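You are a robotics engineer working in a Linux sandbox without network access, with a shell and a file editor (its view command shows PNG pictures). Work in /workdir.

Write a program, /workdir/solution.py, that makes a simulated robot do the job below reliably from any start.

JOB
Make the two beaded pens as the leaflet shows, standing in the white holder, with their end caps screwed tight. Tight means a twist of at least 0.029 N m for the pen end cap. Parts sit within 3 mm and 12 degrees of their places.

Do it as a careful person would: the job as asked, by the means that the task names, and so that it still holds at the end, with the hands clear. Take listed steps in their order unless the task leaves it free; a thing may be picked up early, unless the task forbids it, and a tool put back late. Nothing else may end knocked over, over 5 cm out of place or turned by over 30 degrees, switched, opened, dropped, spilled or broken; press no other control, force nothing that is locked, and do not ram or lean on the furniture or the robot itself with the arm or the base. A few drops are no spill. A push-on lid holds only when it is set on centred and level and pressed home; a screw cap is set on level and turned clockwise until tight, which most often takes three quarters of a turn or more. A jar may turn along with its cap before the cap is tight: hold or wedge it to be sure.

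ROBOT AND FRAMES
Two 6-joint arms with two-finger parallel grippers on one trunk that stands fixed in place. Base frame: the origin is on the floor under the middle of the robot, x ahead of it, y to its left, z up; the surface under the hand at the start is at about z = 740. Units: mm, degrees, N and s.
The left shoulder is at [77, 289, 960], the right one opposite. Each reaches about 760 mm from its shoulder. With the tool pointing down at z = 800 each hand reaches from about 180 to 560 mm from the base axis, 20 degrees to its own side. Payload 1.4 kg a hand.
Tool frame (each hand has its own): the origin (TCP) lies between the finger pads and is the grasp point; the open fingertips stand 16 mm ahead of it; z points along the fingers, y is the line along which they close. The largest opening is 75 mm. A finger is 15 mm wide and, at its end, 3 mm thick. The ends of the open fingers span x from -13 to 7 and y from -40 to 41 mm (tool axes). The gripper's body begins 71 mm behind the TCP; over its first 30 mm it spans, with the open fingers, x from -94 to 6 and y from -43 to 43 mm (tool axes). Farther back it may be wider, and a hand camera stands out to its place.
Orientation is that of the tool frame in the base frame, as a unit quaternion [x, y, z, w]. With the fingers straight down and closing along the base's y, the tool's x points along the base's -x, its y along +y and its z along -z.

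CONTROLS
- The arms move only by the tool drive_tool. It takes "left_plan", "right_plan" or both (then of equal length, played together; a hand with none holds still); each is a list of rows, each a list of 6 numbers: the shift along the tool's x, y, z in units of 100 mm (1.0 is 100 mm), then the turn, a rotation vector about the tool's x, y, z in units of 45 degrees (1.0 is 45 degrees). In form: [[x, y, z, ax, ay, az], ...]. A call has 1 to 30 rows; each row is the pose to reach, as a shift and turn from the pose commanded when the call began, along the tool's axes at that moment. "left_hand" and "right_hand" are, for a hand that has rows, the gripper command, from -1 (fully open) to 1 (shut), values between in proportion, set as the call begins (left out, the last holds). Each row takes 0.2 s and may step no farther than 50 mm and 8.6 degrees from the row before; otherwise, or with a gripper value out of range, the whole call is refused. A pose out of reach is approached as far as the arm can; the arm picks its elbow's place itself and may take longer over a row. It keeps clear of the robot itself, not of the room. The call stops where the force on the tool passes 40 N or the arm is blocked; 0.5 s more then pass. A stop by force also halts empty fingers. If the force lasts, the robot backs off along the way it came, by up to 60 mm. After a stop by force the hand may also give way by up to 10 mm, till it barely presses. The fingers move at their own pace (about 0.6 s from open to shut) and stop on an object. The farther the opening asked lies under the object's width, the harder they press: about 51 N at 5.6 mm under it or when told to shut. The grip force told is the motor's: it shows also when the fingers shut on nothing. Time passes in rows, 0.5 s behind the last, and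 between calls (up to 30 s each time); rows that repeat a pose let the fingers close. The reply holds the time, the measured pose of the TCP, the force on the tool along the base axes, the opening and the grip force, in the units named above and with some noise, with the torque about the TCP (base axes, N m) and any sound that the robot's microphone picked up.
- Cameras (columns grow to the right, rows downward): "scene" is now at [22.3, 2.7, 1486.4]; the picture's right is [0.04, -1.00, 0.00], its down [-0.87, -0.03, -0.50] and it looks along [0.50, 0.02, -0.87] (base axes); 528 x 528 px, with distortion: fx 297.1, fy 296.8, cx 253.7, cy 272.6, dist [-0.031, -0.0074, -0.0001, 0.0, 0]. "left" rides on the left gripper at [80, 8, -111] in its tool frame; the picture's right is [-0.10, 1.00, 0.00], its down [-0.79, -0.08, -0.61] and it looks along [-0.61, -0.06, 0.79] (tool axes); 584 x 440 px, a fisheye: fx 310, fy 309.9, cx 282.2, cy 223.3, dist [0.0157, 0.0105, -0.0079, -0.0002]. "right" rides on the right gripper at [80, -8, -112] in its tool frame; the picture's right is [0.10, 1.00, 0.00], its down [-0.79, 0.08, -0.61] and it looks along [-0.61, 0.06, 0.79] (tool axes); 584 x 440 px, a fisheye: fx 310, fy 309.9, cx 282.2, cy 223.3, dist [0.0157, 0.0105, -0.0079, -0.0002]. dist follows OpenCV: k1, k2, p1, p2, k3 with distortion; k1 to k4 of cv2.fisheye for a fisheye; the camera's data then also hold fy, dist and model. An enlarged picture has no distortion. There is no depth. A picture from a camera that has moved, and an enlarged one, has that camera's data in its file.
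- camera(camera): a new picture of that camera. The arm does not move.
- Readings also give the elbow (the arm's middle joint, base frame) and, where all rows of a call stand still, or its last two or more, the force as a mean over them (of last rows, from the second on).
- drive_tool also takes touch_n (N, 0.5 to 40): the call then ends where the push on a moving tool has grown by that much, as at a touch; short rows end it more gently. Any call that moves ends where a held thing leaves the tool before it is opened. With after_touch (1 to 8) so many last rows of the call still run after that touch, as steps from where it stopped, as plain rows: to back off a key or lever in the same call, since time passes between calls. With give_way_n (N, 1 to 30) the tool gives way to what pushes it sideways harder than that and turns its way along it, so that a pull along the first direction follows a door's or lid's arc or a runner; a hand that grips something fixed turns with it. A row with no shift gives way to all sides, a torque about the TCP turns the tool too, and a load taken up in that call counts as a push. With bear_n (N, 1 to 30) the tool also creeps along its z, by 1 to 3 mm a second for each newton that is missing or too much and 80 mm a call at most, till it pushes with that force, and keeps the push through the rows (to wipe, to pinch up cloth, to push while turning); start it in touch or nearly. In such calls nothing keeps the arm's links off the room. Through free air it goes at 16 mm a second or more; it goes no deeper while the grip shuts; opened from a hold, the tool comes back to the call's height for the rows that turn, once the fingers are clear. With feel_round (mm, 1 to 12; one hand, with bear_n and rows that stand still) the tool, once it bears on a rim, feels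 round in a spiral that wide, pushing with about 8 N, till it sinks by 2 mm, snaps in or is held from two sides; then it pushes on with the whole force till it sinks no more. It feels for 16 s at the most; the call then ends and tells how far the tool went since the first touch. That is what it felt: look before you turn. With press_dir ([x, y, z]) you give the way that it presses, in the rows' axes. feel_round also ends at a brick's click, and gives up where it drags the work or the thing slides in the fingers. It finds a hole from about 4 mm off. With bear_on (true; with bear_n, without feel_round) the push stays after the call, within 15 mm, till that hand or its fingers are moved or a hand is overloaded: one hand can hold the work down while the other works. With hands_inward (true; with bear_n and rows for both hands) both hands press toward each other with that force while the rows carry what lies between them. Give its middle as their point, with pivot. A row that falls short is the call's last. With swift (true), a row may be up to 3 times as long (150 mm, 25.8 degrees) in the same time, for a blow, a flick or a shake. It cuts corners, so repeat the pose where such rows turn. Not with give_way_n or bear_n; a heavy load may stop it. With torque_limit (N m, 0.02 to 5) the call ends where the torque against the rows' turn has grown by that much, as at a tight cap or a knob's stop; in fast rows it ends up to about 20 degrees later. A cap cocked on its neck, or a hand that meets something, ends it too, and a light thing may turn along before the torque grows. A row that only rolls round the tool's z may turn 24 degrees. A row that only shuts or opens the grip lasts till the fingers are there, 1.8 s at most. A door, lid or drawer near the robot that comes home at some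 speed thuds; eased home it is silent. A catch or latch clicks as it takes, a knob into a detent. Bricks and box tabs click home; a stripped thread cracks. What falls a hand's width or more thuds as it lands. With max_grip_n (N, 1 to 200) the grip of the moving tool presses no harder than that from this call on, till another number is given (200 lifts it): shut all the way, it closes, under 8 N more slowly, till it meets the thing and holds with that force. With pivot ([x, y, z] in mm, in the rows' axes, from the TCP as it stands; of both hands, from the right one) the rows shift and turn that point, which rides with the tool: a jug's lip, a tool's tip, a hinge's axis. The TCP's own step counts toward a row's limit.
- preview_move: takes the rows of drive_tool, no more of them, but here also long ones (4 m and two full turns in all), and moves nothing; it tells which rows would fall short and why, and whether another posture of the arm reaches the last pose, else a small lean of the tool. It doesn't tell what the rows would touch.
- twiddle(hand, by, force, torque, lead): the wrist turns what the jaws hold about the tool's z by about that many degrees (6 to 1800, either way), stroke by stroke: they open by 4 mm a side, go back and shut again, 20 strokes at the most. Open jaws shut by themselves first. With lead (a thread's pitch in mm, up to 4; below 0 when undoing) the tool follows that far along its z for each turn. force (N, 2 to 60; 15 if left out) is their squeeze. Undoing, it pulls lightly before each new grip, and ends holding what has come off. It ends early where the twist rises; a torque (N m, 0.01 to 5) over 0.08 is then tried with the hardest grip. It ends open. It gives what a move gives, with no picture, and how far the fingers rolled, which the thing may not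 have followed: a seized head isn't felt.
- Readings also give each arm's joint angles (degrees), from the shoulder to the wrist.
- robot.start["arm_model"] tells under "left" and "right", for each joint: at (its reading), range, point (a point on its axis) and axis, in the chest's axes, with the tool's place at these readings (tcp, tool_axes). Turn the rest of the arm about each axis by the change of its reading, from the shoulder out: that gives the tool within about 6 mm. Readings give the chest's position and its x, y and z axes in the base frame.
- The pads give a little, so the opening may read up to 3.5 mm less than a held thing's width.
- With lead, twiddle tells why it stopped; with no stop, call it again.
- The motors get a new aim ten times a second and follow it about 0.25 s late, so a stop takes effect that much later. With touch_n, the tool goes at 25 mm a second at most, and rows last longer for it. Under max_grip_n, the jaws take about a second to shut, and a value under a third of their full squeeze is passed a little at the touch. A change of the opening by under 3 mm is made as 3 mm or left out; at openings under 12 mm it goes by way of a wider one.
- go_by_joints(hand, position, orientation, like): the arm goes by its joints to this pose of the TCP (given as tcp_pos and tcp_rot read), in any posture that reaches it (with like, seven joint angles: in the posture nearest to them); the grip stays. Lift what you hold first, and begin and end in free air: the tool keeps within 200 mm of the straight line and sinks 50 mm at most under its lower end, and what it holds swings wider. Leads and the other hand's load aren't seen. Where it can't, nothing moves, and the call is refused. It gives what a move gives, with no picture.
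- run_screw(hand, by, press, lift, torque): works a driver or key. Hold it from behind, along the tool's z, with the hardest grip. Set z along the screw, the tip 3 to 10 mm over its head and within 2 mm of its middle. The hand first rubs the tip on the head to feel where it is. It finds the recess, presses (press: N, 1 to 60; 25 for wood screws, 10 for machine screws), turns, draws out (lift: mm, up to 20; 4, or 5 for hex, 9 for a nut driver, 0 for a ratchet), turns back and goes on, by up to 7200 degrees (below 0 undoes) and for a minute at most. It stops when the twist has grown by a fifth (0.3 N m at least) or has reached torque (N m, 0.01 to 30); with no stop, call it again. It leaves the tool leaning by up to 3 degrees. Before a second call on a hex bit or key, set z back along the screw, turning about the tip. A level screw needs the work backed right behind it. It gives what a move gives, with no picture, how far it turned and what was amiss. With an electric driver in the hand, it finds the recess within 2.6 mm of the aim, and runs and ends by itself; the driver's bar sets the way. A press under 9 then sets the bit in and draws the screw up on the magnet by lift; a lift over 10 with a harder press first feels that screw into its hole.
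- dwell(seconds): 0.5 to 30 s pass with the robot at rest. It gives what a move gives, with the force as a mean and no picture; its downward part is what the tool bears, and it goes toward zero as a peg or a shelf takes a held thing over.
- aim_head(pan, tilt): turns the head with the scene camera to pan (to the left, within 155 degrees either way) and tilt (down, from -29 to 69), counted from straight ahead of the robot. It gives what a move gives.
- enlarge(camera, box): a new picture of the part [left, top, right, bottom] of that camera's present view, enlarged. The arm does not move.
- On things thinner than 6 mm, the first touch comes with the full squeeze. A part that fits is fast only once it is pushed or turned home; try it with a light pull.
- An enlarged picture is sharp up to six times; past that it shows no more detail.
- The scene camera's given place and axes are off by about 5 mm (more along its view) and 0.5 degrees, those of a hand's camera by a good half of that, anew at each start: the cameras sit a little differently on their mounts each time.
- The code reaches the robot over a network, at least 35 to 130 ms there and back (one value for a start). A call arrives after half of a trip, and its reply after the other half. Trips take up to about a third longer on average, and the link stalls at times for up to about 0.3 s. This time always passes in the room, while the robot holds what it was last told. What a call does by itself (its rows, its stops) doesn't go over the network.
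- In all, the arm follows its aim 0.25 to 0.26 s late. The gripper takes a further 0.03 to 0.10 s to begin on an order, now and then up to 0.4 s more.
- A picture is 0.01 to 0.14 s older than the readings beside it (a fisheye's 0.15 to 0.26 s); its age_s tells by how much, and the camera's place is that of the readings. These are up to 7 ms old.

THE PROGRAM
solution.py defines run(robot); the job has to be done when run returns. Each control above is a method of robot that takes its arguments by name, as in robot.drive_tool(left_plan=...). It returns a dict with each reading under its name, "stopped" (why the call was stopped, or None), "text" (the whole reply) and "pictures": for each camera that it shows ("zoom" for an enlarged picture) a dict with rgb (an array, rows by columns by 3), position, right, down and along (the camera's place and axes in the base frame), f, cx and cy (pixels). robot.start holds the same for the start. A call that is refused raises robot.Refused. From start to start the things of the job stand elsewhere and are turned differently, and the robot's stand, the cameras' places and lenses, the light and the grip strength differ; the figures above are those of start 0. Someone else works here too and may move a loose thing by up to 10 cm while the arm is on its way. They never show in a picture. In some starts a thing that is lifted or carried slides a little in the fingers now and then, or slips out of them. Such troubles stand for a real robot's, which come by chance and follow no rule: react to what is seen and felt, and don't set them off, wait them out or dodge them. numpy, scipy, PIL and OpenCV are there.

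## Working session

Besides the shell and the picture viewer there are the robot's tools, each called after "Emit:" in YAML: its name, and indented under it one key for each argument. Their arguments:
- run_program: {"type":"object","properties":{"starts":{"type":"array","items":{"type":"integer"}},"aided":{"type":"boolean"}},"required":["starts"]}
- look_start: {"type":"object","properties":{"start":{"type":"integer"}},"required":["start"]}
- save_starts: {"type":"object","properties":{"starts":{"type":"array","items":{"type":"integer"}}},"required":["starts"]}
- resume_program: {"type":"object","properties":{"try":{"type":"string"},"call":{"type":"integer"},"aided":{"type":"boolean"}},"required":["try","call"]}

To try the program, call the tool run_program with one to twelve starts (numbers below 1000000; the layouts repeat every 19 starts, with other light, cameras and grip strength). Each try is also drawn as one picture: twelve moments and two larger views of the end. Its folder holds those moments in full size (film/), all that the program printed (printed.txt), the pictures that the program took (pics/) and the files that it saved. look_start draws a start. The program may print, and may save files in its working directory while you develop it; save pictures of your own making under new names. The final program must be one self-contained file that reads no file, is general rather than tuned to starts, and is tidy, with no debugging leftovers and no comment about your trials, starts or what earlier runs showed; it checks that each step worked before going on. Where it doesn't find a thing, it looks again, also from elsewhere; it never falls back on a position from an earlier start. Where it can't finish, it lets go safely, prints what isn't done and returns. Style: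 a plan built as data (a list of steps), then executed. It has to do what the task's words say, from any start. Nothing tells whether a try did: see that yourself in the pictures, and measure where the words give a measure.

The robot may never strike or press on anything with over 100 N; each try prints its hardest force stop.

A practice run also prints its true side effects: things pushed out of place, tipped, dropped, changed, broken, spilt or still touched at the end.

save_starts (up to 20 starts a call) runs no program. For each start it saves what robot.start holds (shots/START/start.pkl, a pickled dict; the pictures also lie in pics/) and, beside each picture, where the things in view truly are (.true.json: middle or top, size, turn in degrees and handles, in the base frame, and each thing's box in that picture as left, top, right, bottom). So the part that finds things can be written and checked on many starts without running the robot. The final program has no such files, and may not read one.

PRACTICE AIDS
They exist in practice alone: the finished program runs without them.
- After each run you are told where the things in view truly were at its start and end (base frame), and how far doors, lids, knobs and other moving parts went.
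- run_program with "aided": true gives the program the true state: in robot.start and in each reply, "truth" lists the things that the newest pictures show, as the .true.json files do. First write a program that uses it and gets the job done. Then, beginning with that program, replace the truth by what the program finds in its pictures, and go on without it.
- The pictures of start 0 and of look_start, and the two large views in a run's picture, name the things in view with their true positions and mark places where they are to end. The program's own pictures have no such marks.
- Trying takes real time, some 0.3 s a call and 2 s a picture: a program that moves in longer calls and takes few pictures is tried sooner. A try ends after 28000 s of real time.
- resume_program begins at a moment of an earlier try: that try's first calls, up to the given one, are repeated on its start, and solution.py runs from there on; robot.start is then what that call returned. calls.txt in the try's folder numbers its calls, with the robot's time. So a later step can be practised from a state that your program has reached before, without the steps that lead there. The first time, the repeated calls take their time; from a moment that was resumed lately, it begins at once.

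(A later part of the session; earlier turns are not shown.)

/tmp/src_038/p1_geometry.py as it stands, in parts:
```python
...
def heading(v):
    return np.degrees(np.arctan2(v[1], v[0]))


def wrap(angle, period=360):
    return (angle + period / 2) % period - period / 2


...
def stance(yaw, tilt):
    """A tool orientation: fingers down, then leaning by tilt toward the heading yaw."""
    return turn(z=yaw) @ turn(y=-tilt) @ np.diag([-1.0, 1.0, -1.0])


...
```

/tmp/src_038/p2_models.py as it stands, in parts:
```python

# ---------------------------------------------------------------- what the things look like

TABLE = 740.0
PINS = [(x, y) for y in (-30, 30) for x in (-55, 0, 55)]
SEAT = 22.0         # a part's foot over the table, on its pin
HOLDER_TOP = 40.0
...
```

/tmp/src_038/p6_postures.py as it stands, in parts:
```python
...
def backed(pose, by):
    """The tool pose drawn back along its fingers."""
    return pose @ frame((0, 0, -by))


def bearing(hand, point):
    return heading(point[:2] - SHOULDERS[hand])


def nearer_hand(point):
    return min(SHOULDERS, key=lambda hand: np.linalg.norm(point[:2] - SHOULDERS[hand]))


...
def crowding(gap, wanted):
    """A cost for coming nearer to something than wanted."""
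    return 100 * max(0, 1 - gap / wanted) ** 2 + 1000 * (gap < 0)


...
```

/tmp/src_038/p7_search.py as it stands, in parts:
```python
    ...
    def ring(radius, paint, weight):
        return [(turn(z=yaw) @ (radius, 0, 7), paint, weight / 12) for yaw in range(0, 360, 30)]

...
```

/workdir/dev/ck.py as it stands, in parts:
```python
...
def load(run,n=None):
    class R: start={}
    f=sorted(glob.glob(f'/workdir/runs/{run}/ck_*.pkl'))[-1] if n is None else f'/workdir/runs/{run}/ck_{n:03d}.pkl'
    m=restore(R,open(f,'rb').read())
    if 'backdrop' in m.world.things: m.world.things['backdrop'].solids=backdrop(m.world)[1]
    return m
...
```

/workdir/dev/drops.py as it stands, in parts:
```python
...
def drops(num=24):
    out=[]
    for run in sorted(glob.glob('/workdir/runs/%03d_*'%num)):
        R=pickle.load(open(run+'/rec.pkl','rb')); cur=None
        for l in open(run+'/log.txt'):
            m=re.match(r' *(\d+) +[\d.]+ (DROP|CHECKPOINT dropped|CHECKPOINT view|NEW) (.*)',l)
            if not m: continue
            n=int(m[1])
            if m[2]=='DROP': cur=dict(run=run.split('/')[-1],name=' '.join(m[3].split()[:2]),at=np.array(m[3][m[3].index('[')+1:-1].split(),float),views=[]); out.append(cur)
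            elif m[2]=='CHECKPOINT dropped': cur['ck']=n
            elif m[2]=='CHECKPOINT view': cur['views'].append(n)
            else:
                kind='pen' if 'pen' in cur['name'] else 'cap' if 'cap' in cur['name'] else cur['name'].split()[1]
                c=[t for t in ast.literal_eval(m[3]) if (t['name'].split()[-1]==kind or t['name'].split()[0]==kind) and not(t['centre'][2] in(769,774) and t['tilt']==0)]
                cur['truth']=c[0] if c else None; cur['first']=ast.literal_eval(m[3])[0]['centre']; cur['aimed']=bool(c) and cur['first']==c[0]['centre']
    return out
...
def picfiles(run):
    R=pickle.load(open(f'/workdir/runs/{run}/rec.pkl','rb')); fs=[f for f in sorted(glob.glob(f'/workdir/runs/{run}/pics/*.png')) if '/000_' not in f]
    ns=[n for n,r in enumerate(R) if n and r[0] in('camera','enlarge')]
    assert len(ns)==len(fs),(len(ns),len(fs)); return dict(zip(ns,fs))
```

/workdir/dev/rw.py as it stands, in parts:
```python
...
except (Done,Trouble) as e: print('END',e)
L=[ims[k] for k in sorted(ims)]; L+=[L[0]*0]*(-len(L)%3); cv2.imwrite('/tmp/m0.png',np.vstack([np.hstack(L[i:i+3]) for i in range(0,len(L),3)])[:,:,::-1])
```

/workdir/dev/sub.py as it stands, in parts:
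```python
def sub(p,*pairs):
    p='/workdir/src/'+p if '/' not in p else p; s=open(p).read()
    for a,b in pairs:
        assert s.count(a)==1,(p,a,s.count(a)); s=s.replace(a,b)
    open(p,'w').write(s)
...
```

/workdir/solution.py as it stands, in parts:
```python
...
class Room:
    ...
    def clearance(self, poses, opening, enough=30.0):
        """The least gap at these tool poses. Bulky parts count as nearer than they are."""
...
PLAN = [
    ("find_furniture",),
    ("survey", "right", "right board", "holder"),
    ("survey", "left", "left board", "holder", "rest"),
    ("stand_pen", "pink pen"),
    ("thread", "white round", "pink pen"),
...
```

View /workdir/runs/038_start178/film.png

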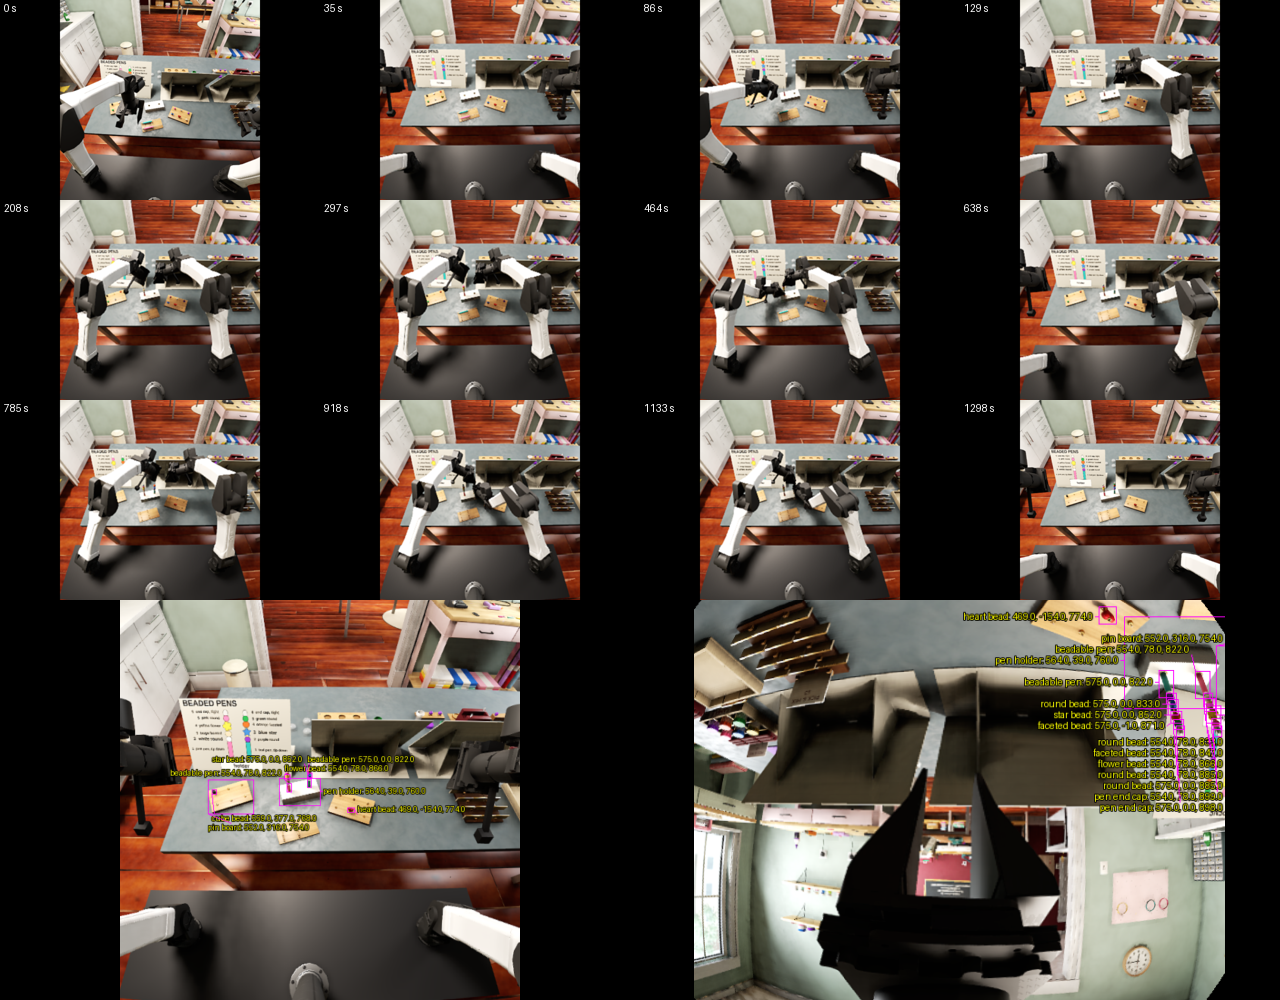

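```bash
cd /workdir; cat src/p1_geometry.py; python3 dev/build.py; awk 'length>120{print FILENAME":"FNR": "length}' src/*.py; python3 - <<'EOF'
import ast,re,collections
s=open('/workdir/solution.py').read(); t=ast.parse(s)
words=collections.Counter(re.findall(r'[A-Za-z_][A-Za-z_0-9]*',s))
for n in ast.walk(t):
    names=[]
    if isinstance(n,(ast.FunctionDef,ast.ClassDef)): names=[n.name]
    elif isinstance(n,ast.Name) and isinstance(n.ctx,ast.Store): names=[n.id]
    elif isinstance(n,ast.alias): names=[n.asname or n.name]
    elif isinstance(n,ast.Attribute) and isinstance(n.ctx,ast.Store): names=[n.attr]
    for x in names:
        if words[x]<2: print('once',x)
for f in ast.walk(t):
    if isinstance(f,ast.FunctionDef):
        st={n.id for n in ast.walk(f) if isinstance(n,ast.Name) and isinstance(n.ctx,ast.Store)}|{a.arg for a in f.args.args}
        ld={n.id for n in ast.walk(f) if isinstance(n,ast.Name) and isinstance(n.ctx,ast.Load)}
        u=st-ld-{'_','self'}
        if u: print('unused',f.name,u)
EOF
python3 dev/build.py x8
```

```text
import contextlib
import copy
import functools
import itertools
from dataclasses import dataclass

import cv2
import numpy as np
from scipy.ndimage import gaussian_filter1d
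from scipy.spatial import ConvexHull
from scipy.spatial.distance import cdist
from scipy.spatial.transform import Rotation

# ---------------------------------------------------------------- geometry (mm, degrees)

UP = np.array([0.0, 0.0, 1.0])


def turn(x=0.0, y=0.0, z=0.0):
    """The rotation matrix of a rotation vector."""
    return cv2.Rodrigues(np.radians(np.array([x, y, z], float)))[0]


def frame(pos=(0, 0, 0), rot=None):
    pose = np.eye(4)
    pose[:3, 3] = pos
    if rot is not None:
        pose[:3, :3] = rot
    return pose


def inverse(pose):
    return frame(-pose[:3, 3] @ pose[:3, :3], pose[:3, :3].T)


def twist(six):
    """A pose from a shift and a rotation vector."""
    return frame(six[:3], turn(*six[3:]))


def untwist(pose):
    return np.r_[pose[:3, 3], Rotation.from_matrix(pose[:3, :3]).as_rotvec(degrees=True)]


def swivel(point, rotation):
    """The motion that turns by a rotation vector about a point."""
    rot = turn(*rotation)
    return frame(point - rot @ point, rot)


def carry(pose, points):
    return np.asarray(points, float) @ pose[:3, :3].T + pose[:3, 3]


def unit(v):
    return v / (np.linalg.norm(v, axis=-1, keepdims=True) + 1e-12)


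def heading(v):
    return np.degrees(np.arctan2(v[1], v[0]))


def wrap(angle, period=360):
    return (angle + period / 2) % period - period / 2


def aligning(a, b):
    """The smallest rotation that takes direction a to direction b."""
    axis = np.cross(unit(a), unit(b))
    return turn(*unit(axis) * np.degrees(np.arctan2(np.linalg.norm(axis), unit(a) @ unit(b))))


def stance(yaw, tilt):
    """A tool orientation: fingers down, then leaning by tilt toward the heading yaw."""
    return turn(z=yaw) @ turn(y=-tilt) @ np.diag([-1.0, 1.0, -1.0])


class Solid:
    """A convex body, with the paint by which it shows in a picture."""

    def __init__(self, points, paint=None):
        points = np.asarray(points, float)
        hull = ConvexHull(points)
        self.points = points[hull.vertices]
        self.planes = np.unique(hull.equations.round(5), axis=0)
        self.middle = (points.min(0) + points.max(0)) / 2
        self.radius = np.linalg.norm(points - self.middle, axis=1).max()
        self.paint = paint

    def placed(self, pose):
        """The same body in other axes."""
        other = copy.copy(self)
        other.points, other.middle = carry(pose, self.points), carry(pose, self.middle)
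        other.planes = self.planes @ inverse(pose)
        return other

    def distance(self, points):
        """How far the points lie outside it, at least."""
        return (points @ self.planes[:, :3].T + self.planes[:, 3]).max(1)

    def rim(self, eye, step):
        """Points on the outline as seen from the eye, and the outward directions there."""
        ahead = -self.planes[np.argmax(self.planes @ np.r_[eye, 1]), :3]
        side = unit(np.cross(ahead, [0.31, 0.57, 0.76]))
        rays = self.points - eye
        flat = rays @ np.c_[side, np.cross(ahead, side)] / (rays @ ahead)[:, None]
        ring = self.points[cv2.convexHull(np.float32(flat * 1000), returnPoints=False)[:, 0]]
        edges = np.roll(ring, -1, axis=0) - ring
        normals = unit(np.cross(ring - eye, edges))
        normals *= np.sign(((ring - self.points.mean(0)) * normals).sum(1))[:, None]
        ends = np.cumsum(np.linalg.norm(edges, axis=1))
        along = np.arange(step / 2, ends[-1], step)
        k = np.searchsorted(ends, along)
        return ring[k] + edges[k] - unit(edges[k]) * (ends[k] - along)[:, None], normals[k]

    def covers(self, eye, points, margin=0.0, behind=False):
        """Which points it hides from the eye; with behind, also those in front of it."""
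        hit = np.zeros(len(points), bool)
        rays = points - eye
        near = np.linalg.norm(np.cross(unit(rays), self.middle - eye), axis=1) < self.radius + margin
        gap = self.planes @ np.r_[eye, 1] - margin
        rate = rays[near] @ self.planes[:, :3].T
        cut = -gap / np.where(rate == 0, 1e-12, rate)
        enter = np.where(rate < 0, cut, 0).max(1)
        leave = np.where(rate >= 0, cut, 9.0 if behind else 1.0).min(1)
        hit[near] = enter < np.minimum(leave, 9.0 if behind else 1.0)
        return hit


def block(xs, ys, zs, paint=None):
    return Solid(list(itertools.product(xs, ys, zs)), paint)


def lathe(profile, paint=None, sides=24, spin=0.0, at=(0, 0)):
    """A body of revolution about z from (radius, height) pairs."""
    angles = np.radians(spin + np.arange(sides) * 360 / sides)
    return Solid([(at[0] + r * np.cos(a), at[1] + r * np.sin(a), z)
                  for r, z in profile for a in angles], paint)
src/p6_postures.py:130: 122
src/p6_postures.py:221: 123
src/p7_search.py:58: 125
src/p7_search.py:60: 121
src/p7_search.py:72: 128
src/p7_search.py:129: 121
src/p8_skills.py:271: 121
src/p8_skills.py:507: 127
once run
```

```bash
cd /workdir; python3 - <<'EOF'
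import glob,pickle,cv2,numpy as np,sys,os
sys.path.insert(0,'dev')
from drops import picfiles
seen={}
for r in sorted(glob.glob('runs/03[568]_*')):
    s=int(r.split('start')[1]); 
    if s%19 in seen: continue
    R=pickle.load(open(r+'/rec.pkl','rb')); P=picfiles(os.path.basename(r))
    n=next(i for i,(a,k,_) in enumerate(R) if a=='enlarge' and k['camera']=='scene')
    im=cv2.imread(P[n]); h,w=im.shape[:2]; im=cv2.resize(im[:int(h*.55)],(480,int(480*.55*h/w)),interpolation=cv2.INTER_AREA)
    cv2.putText(im,str(s%19),(3,20),0,.7,(0,255,255),2); seen[s%19]=im
L=[seen[k] for k in sorted(seen)]; H=min(i.shape[0] for i in L); L=[i[:H] for i in L]; L+=[L[0]*0]*(-len(L)%4)
cv2.imwrite('/tmp/m0.png',np.vstack([np.hstack(L[i:i+4]) for i in range(0,len(L),4)])); print(sorted(seen))
EOF
for x in p6_postures:130 p6_postures:221 p7_search:58 p7_search:60 p7_search:72 p7_search:129 p8_skills:271 p8_skills:507; do sed -n "${x#*:}p" src/${x%:*}.py; done
```

```text
[0, 1, 2, 3, 4, 5, 6, 7, 8, 9, 10, 11, 12, 13, 14, 15, 16, 17, 18]
                    lambda tool: crowding(room.clearance([tool, backed(tool, 45)], 30), 30), "taking over the " + name)[1]
        options.append(min(((wrap(heading(axis) + spin - bearing(nearer_hand(spot), spot)) * np.hypot(*axis[:2]) / 25) ** 2
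        return [(np.array([x, y, 7]), name.split()[0], 2 if y == 0 else -1) for x in range(-28, 29, 7) for y in (-15, 0, 15)]
    return ring(5.5, "edge", 1) + ring(15, "edge", -0.6) if paint == "metal" else ring(3, paint, 1) + ring(18, paint, -1)
        if not any(solid.covers(ray[0], place[None], 2 * (solid.radius < 20), behind=solid.radius < 20)[0] for solid in bodies):
    around = [6.6 * ends + 3.5 * (np.cos(a) * side + np.sin(a) * np.cross(ends, side)) for a in np.arange(8) * np.pi / 4]
        self.travel(watcher, vantage(world, watcher, span(0, 40, 80), 260, 25, (yaw - 80, yaw + 80), subject=["holder"]))
            self.creep(hand, world.point(hand, GRASP), world.point(name, hold * UP), stance(first, tilt), (2, 1.3, 2), tries=4)
```

View /tmp/m0.png

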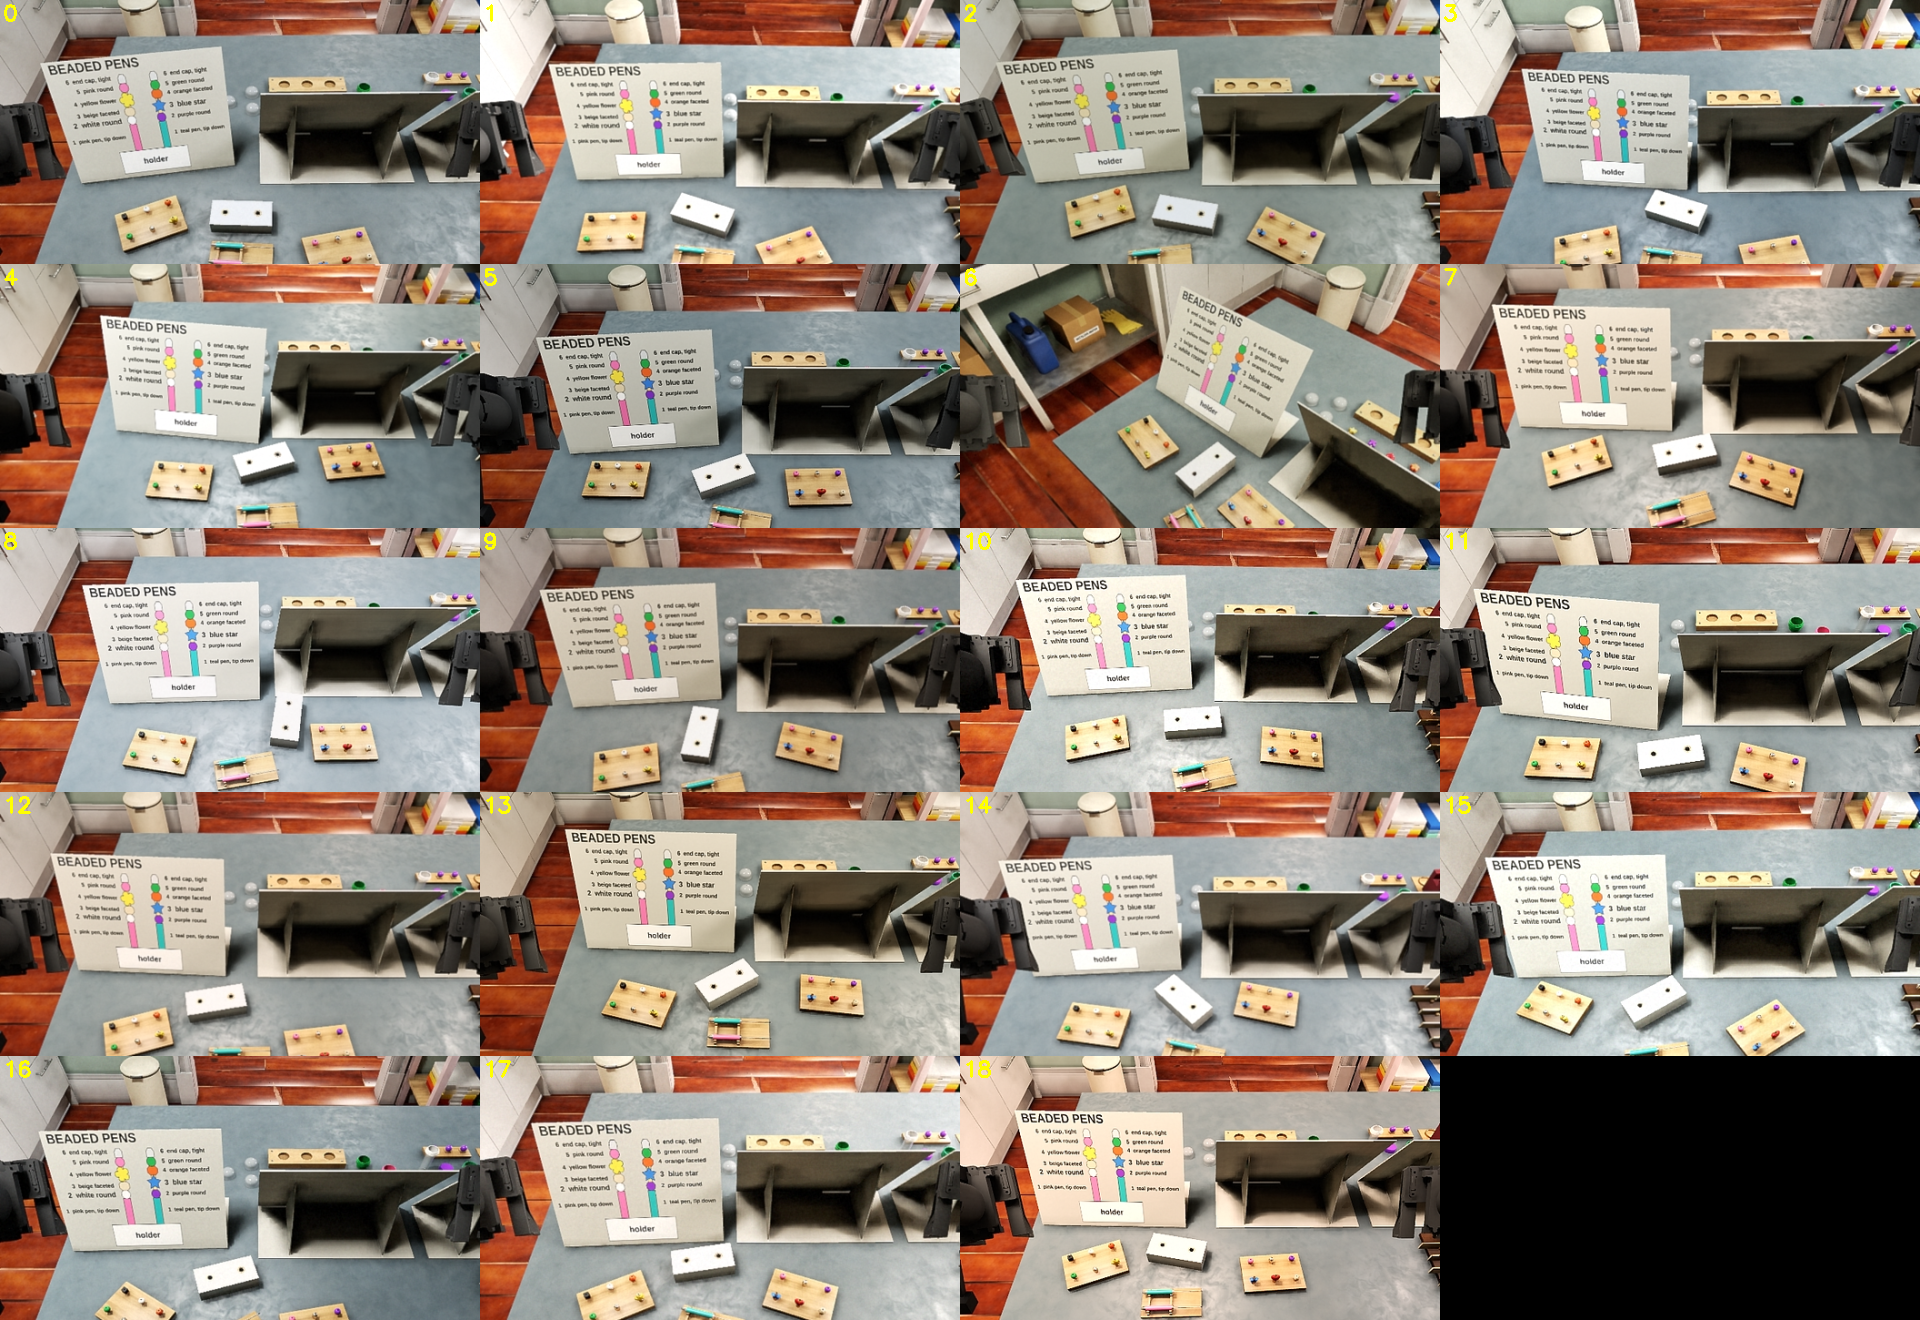

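```bash
cd /workdir; python3 - <<'EOF'
exec(open('/workdir/dev/sub.py').read())
sub('p6_postures.py',
('''lambda tool: crowding(room.clearance([tool, backed(tool, 45)], 30), 30), "taking over the " + name)[1]''',
 '''lambda tool: crowding(room.clearance([tool, backed(tool, 45)], 30), 30),
                    "taking over the " + name)[1]'''),
('''        options.append(min(((wrap(heading(axis) + spin - bearing(nearer_hand(spot), spot)) * np.hypot(*axis[:2]) / 25) ** 2
                            + spot[0] / 8''','''        askew = heading(axis) - bearing(nearer_hand(spot), spot)
        options.append(min(((wrap(askew + spin) * np.hypot(*axis[:2]) / 25) ** 2
                            + spot[0] / 8'''))
sub('p7_search.py',
('''2 if y == 0 else -1) for x in range(-28, 29, 7) for y in (-15, 0, 15)]''','''2 if y == 0 else -1)
                for x in range(-28, 29, 7) for y in (-15, 0, 15)]'''),
('''    return ring(5.5, "edge", 1) + ring(15, "edge", -0.6) if paint == "metal" else ring(3, paint, 1) + ring(18, paint, -1)''',
'''    if paint == "metal":
        return ring(5.5, "edge", 1) + ring(15, "edge", -0.6)
    return ring(3, paint, 1) + ring(18, paint, -1)'''),
('''behind=solid.radius < 20)[0] for solid in bodies):''','''behind=solid.radius < 20)[0]
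                   for solid in bodies):'''),
('''np.cross(ends, side)) for a in np.arange(8) * np.pi / 4]''','''np.cross(ends, side))
              for a in np.arange(8) * np.pi / 4]'''))
sub('p8_skills.py',
('''(yaw - 80, yaw + 80), subject=["holder"]))''','''(yaw - 80, yaw + 80),
                                     subject=["holder"]))'''),
('''stance(first, tilt), (2, 1.3, 2), tries=4)''','''stance(first, tilt),
                       (2, 1.3, 2), tries=4)'''))
sub('p1_geometry.py',('import contextlib\n','''"""Make the two beaded pens of the leaflet, standing in the white holder with their end caps screwed tight.

The job is the list PLAN at the end of this file. Models of the things are fitted to the cameras' pictures, and a
Kalman filter keeps their poses together with the errors of the arms' readings. While one hand brings a pen or a part,
the other hand's camera watches from the side; for screwing, that hand holds the barrel.
"""
import contextlib
'''))
sub('p2_models.py',('''

# ---------------------------------------------------------------- what the things look like
''','''

# ---------------------------------------------------------------- what the things look like

# A paint names how an outline is looked for: by a hue, by brightness or, for "metal", by any edge.'''))
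EOF
python3 dev/build.py; awk 'length>120{print FILENAME":"FNR": "length}' solution.py; sed -n 140,156p solution.py; grep -n "open(\|truth\|print(" solution.py; wc solution.py; cp solution.py /tmp/final_039.py; rm -rf /tmp/src_039; cp -r src /tmp/src_039
```

```text
def lathe(profile, paint=None, sides=24, spin=0.0, at=(0, 0)):
    """A body of revolution about z from (radius, height) pairs."""
    angles = np.radians(spin + np.arange(sides) * 360 / sides)
    return Solid([(at[0] + r * np.cos(a), at[1] + r * np.sin(a), z)
                  for r, z in profile for a in angles], paint)


# ---------------------------------------------------------------- what the things look like

# A paint names how an outline is looked for: by a hue, by brightness or, for "metal", by any edge.
TABLE = 740.0
PINS = [(x, y) for y in (-30, 30) for x in (-55, 0, 55)]
SEAT = 22.0         # a part's foot over the table, on its pin
HOLDER_TOP = 40.0
HOLES = (40.0, -40.0)
HOLE_FLOOR = 6.0
BARREL_TOP = 80.0   # along a pen, from its tip
1972:            print("%s: %s" % (" / ".join(step), trouble))
1980:            print("Not done:", "; ".join(" / ".join(left) for left in PLAN[done:]))
1983:    print("Both pens are made.")
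  1983  12228 100021 solution.py
```

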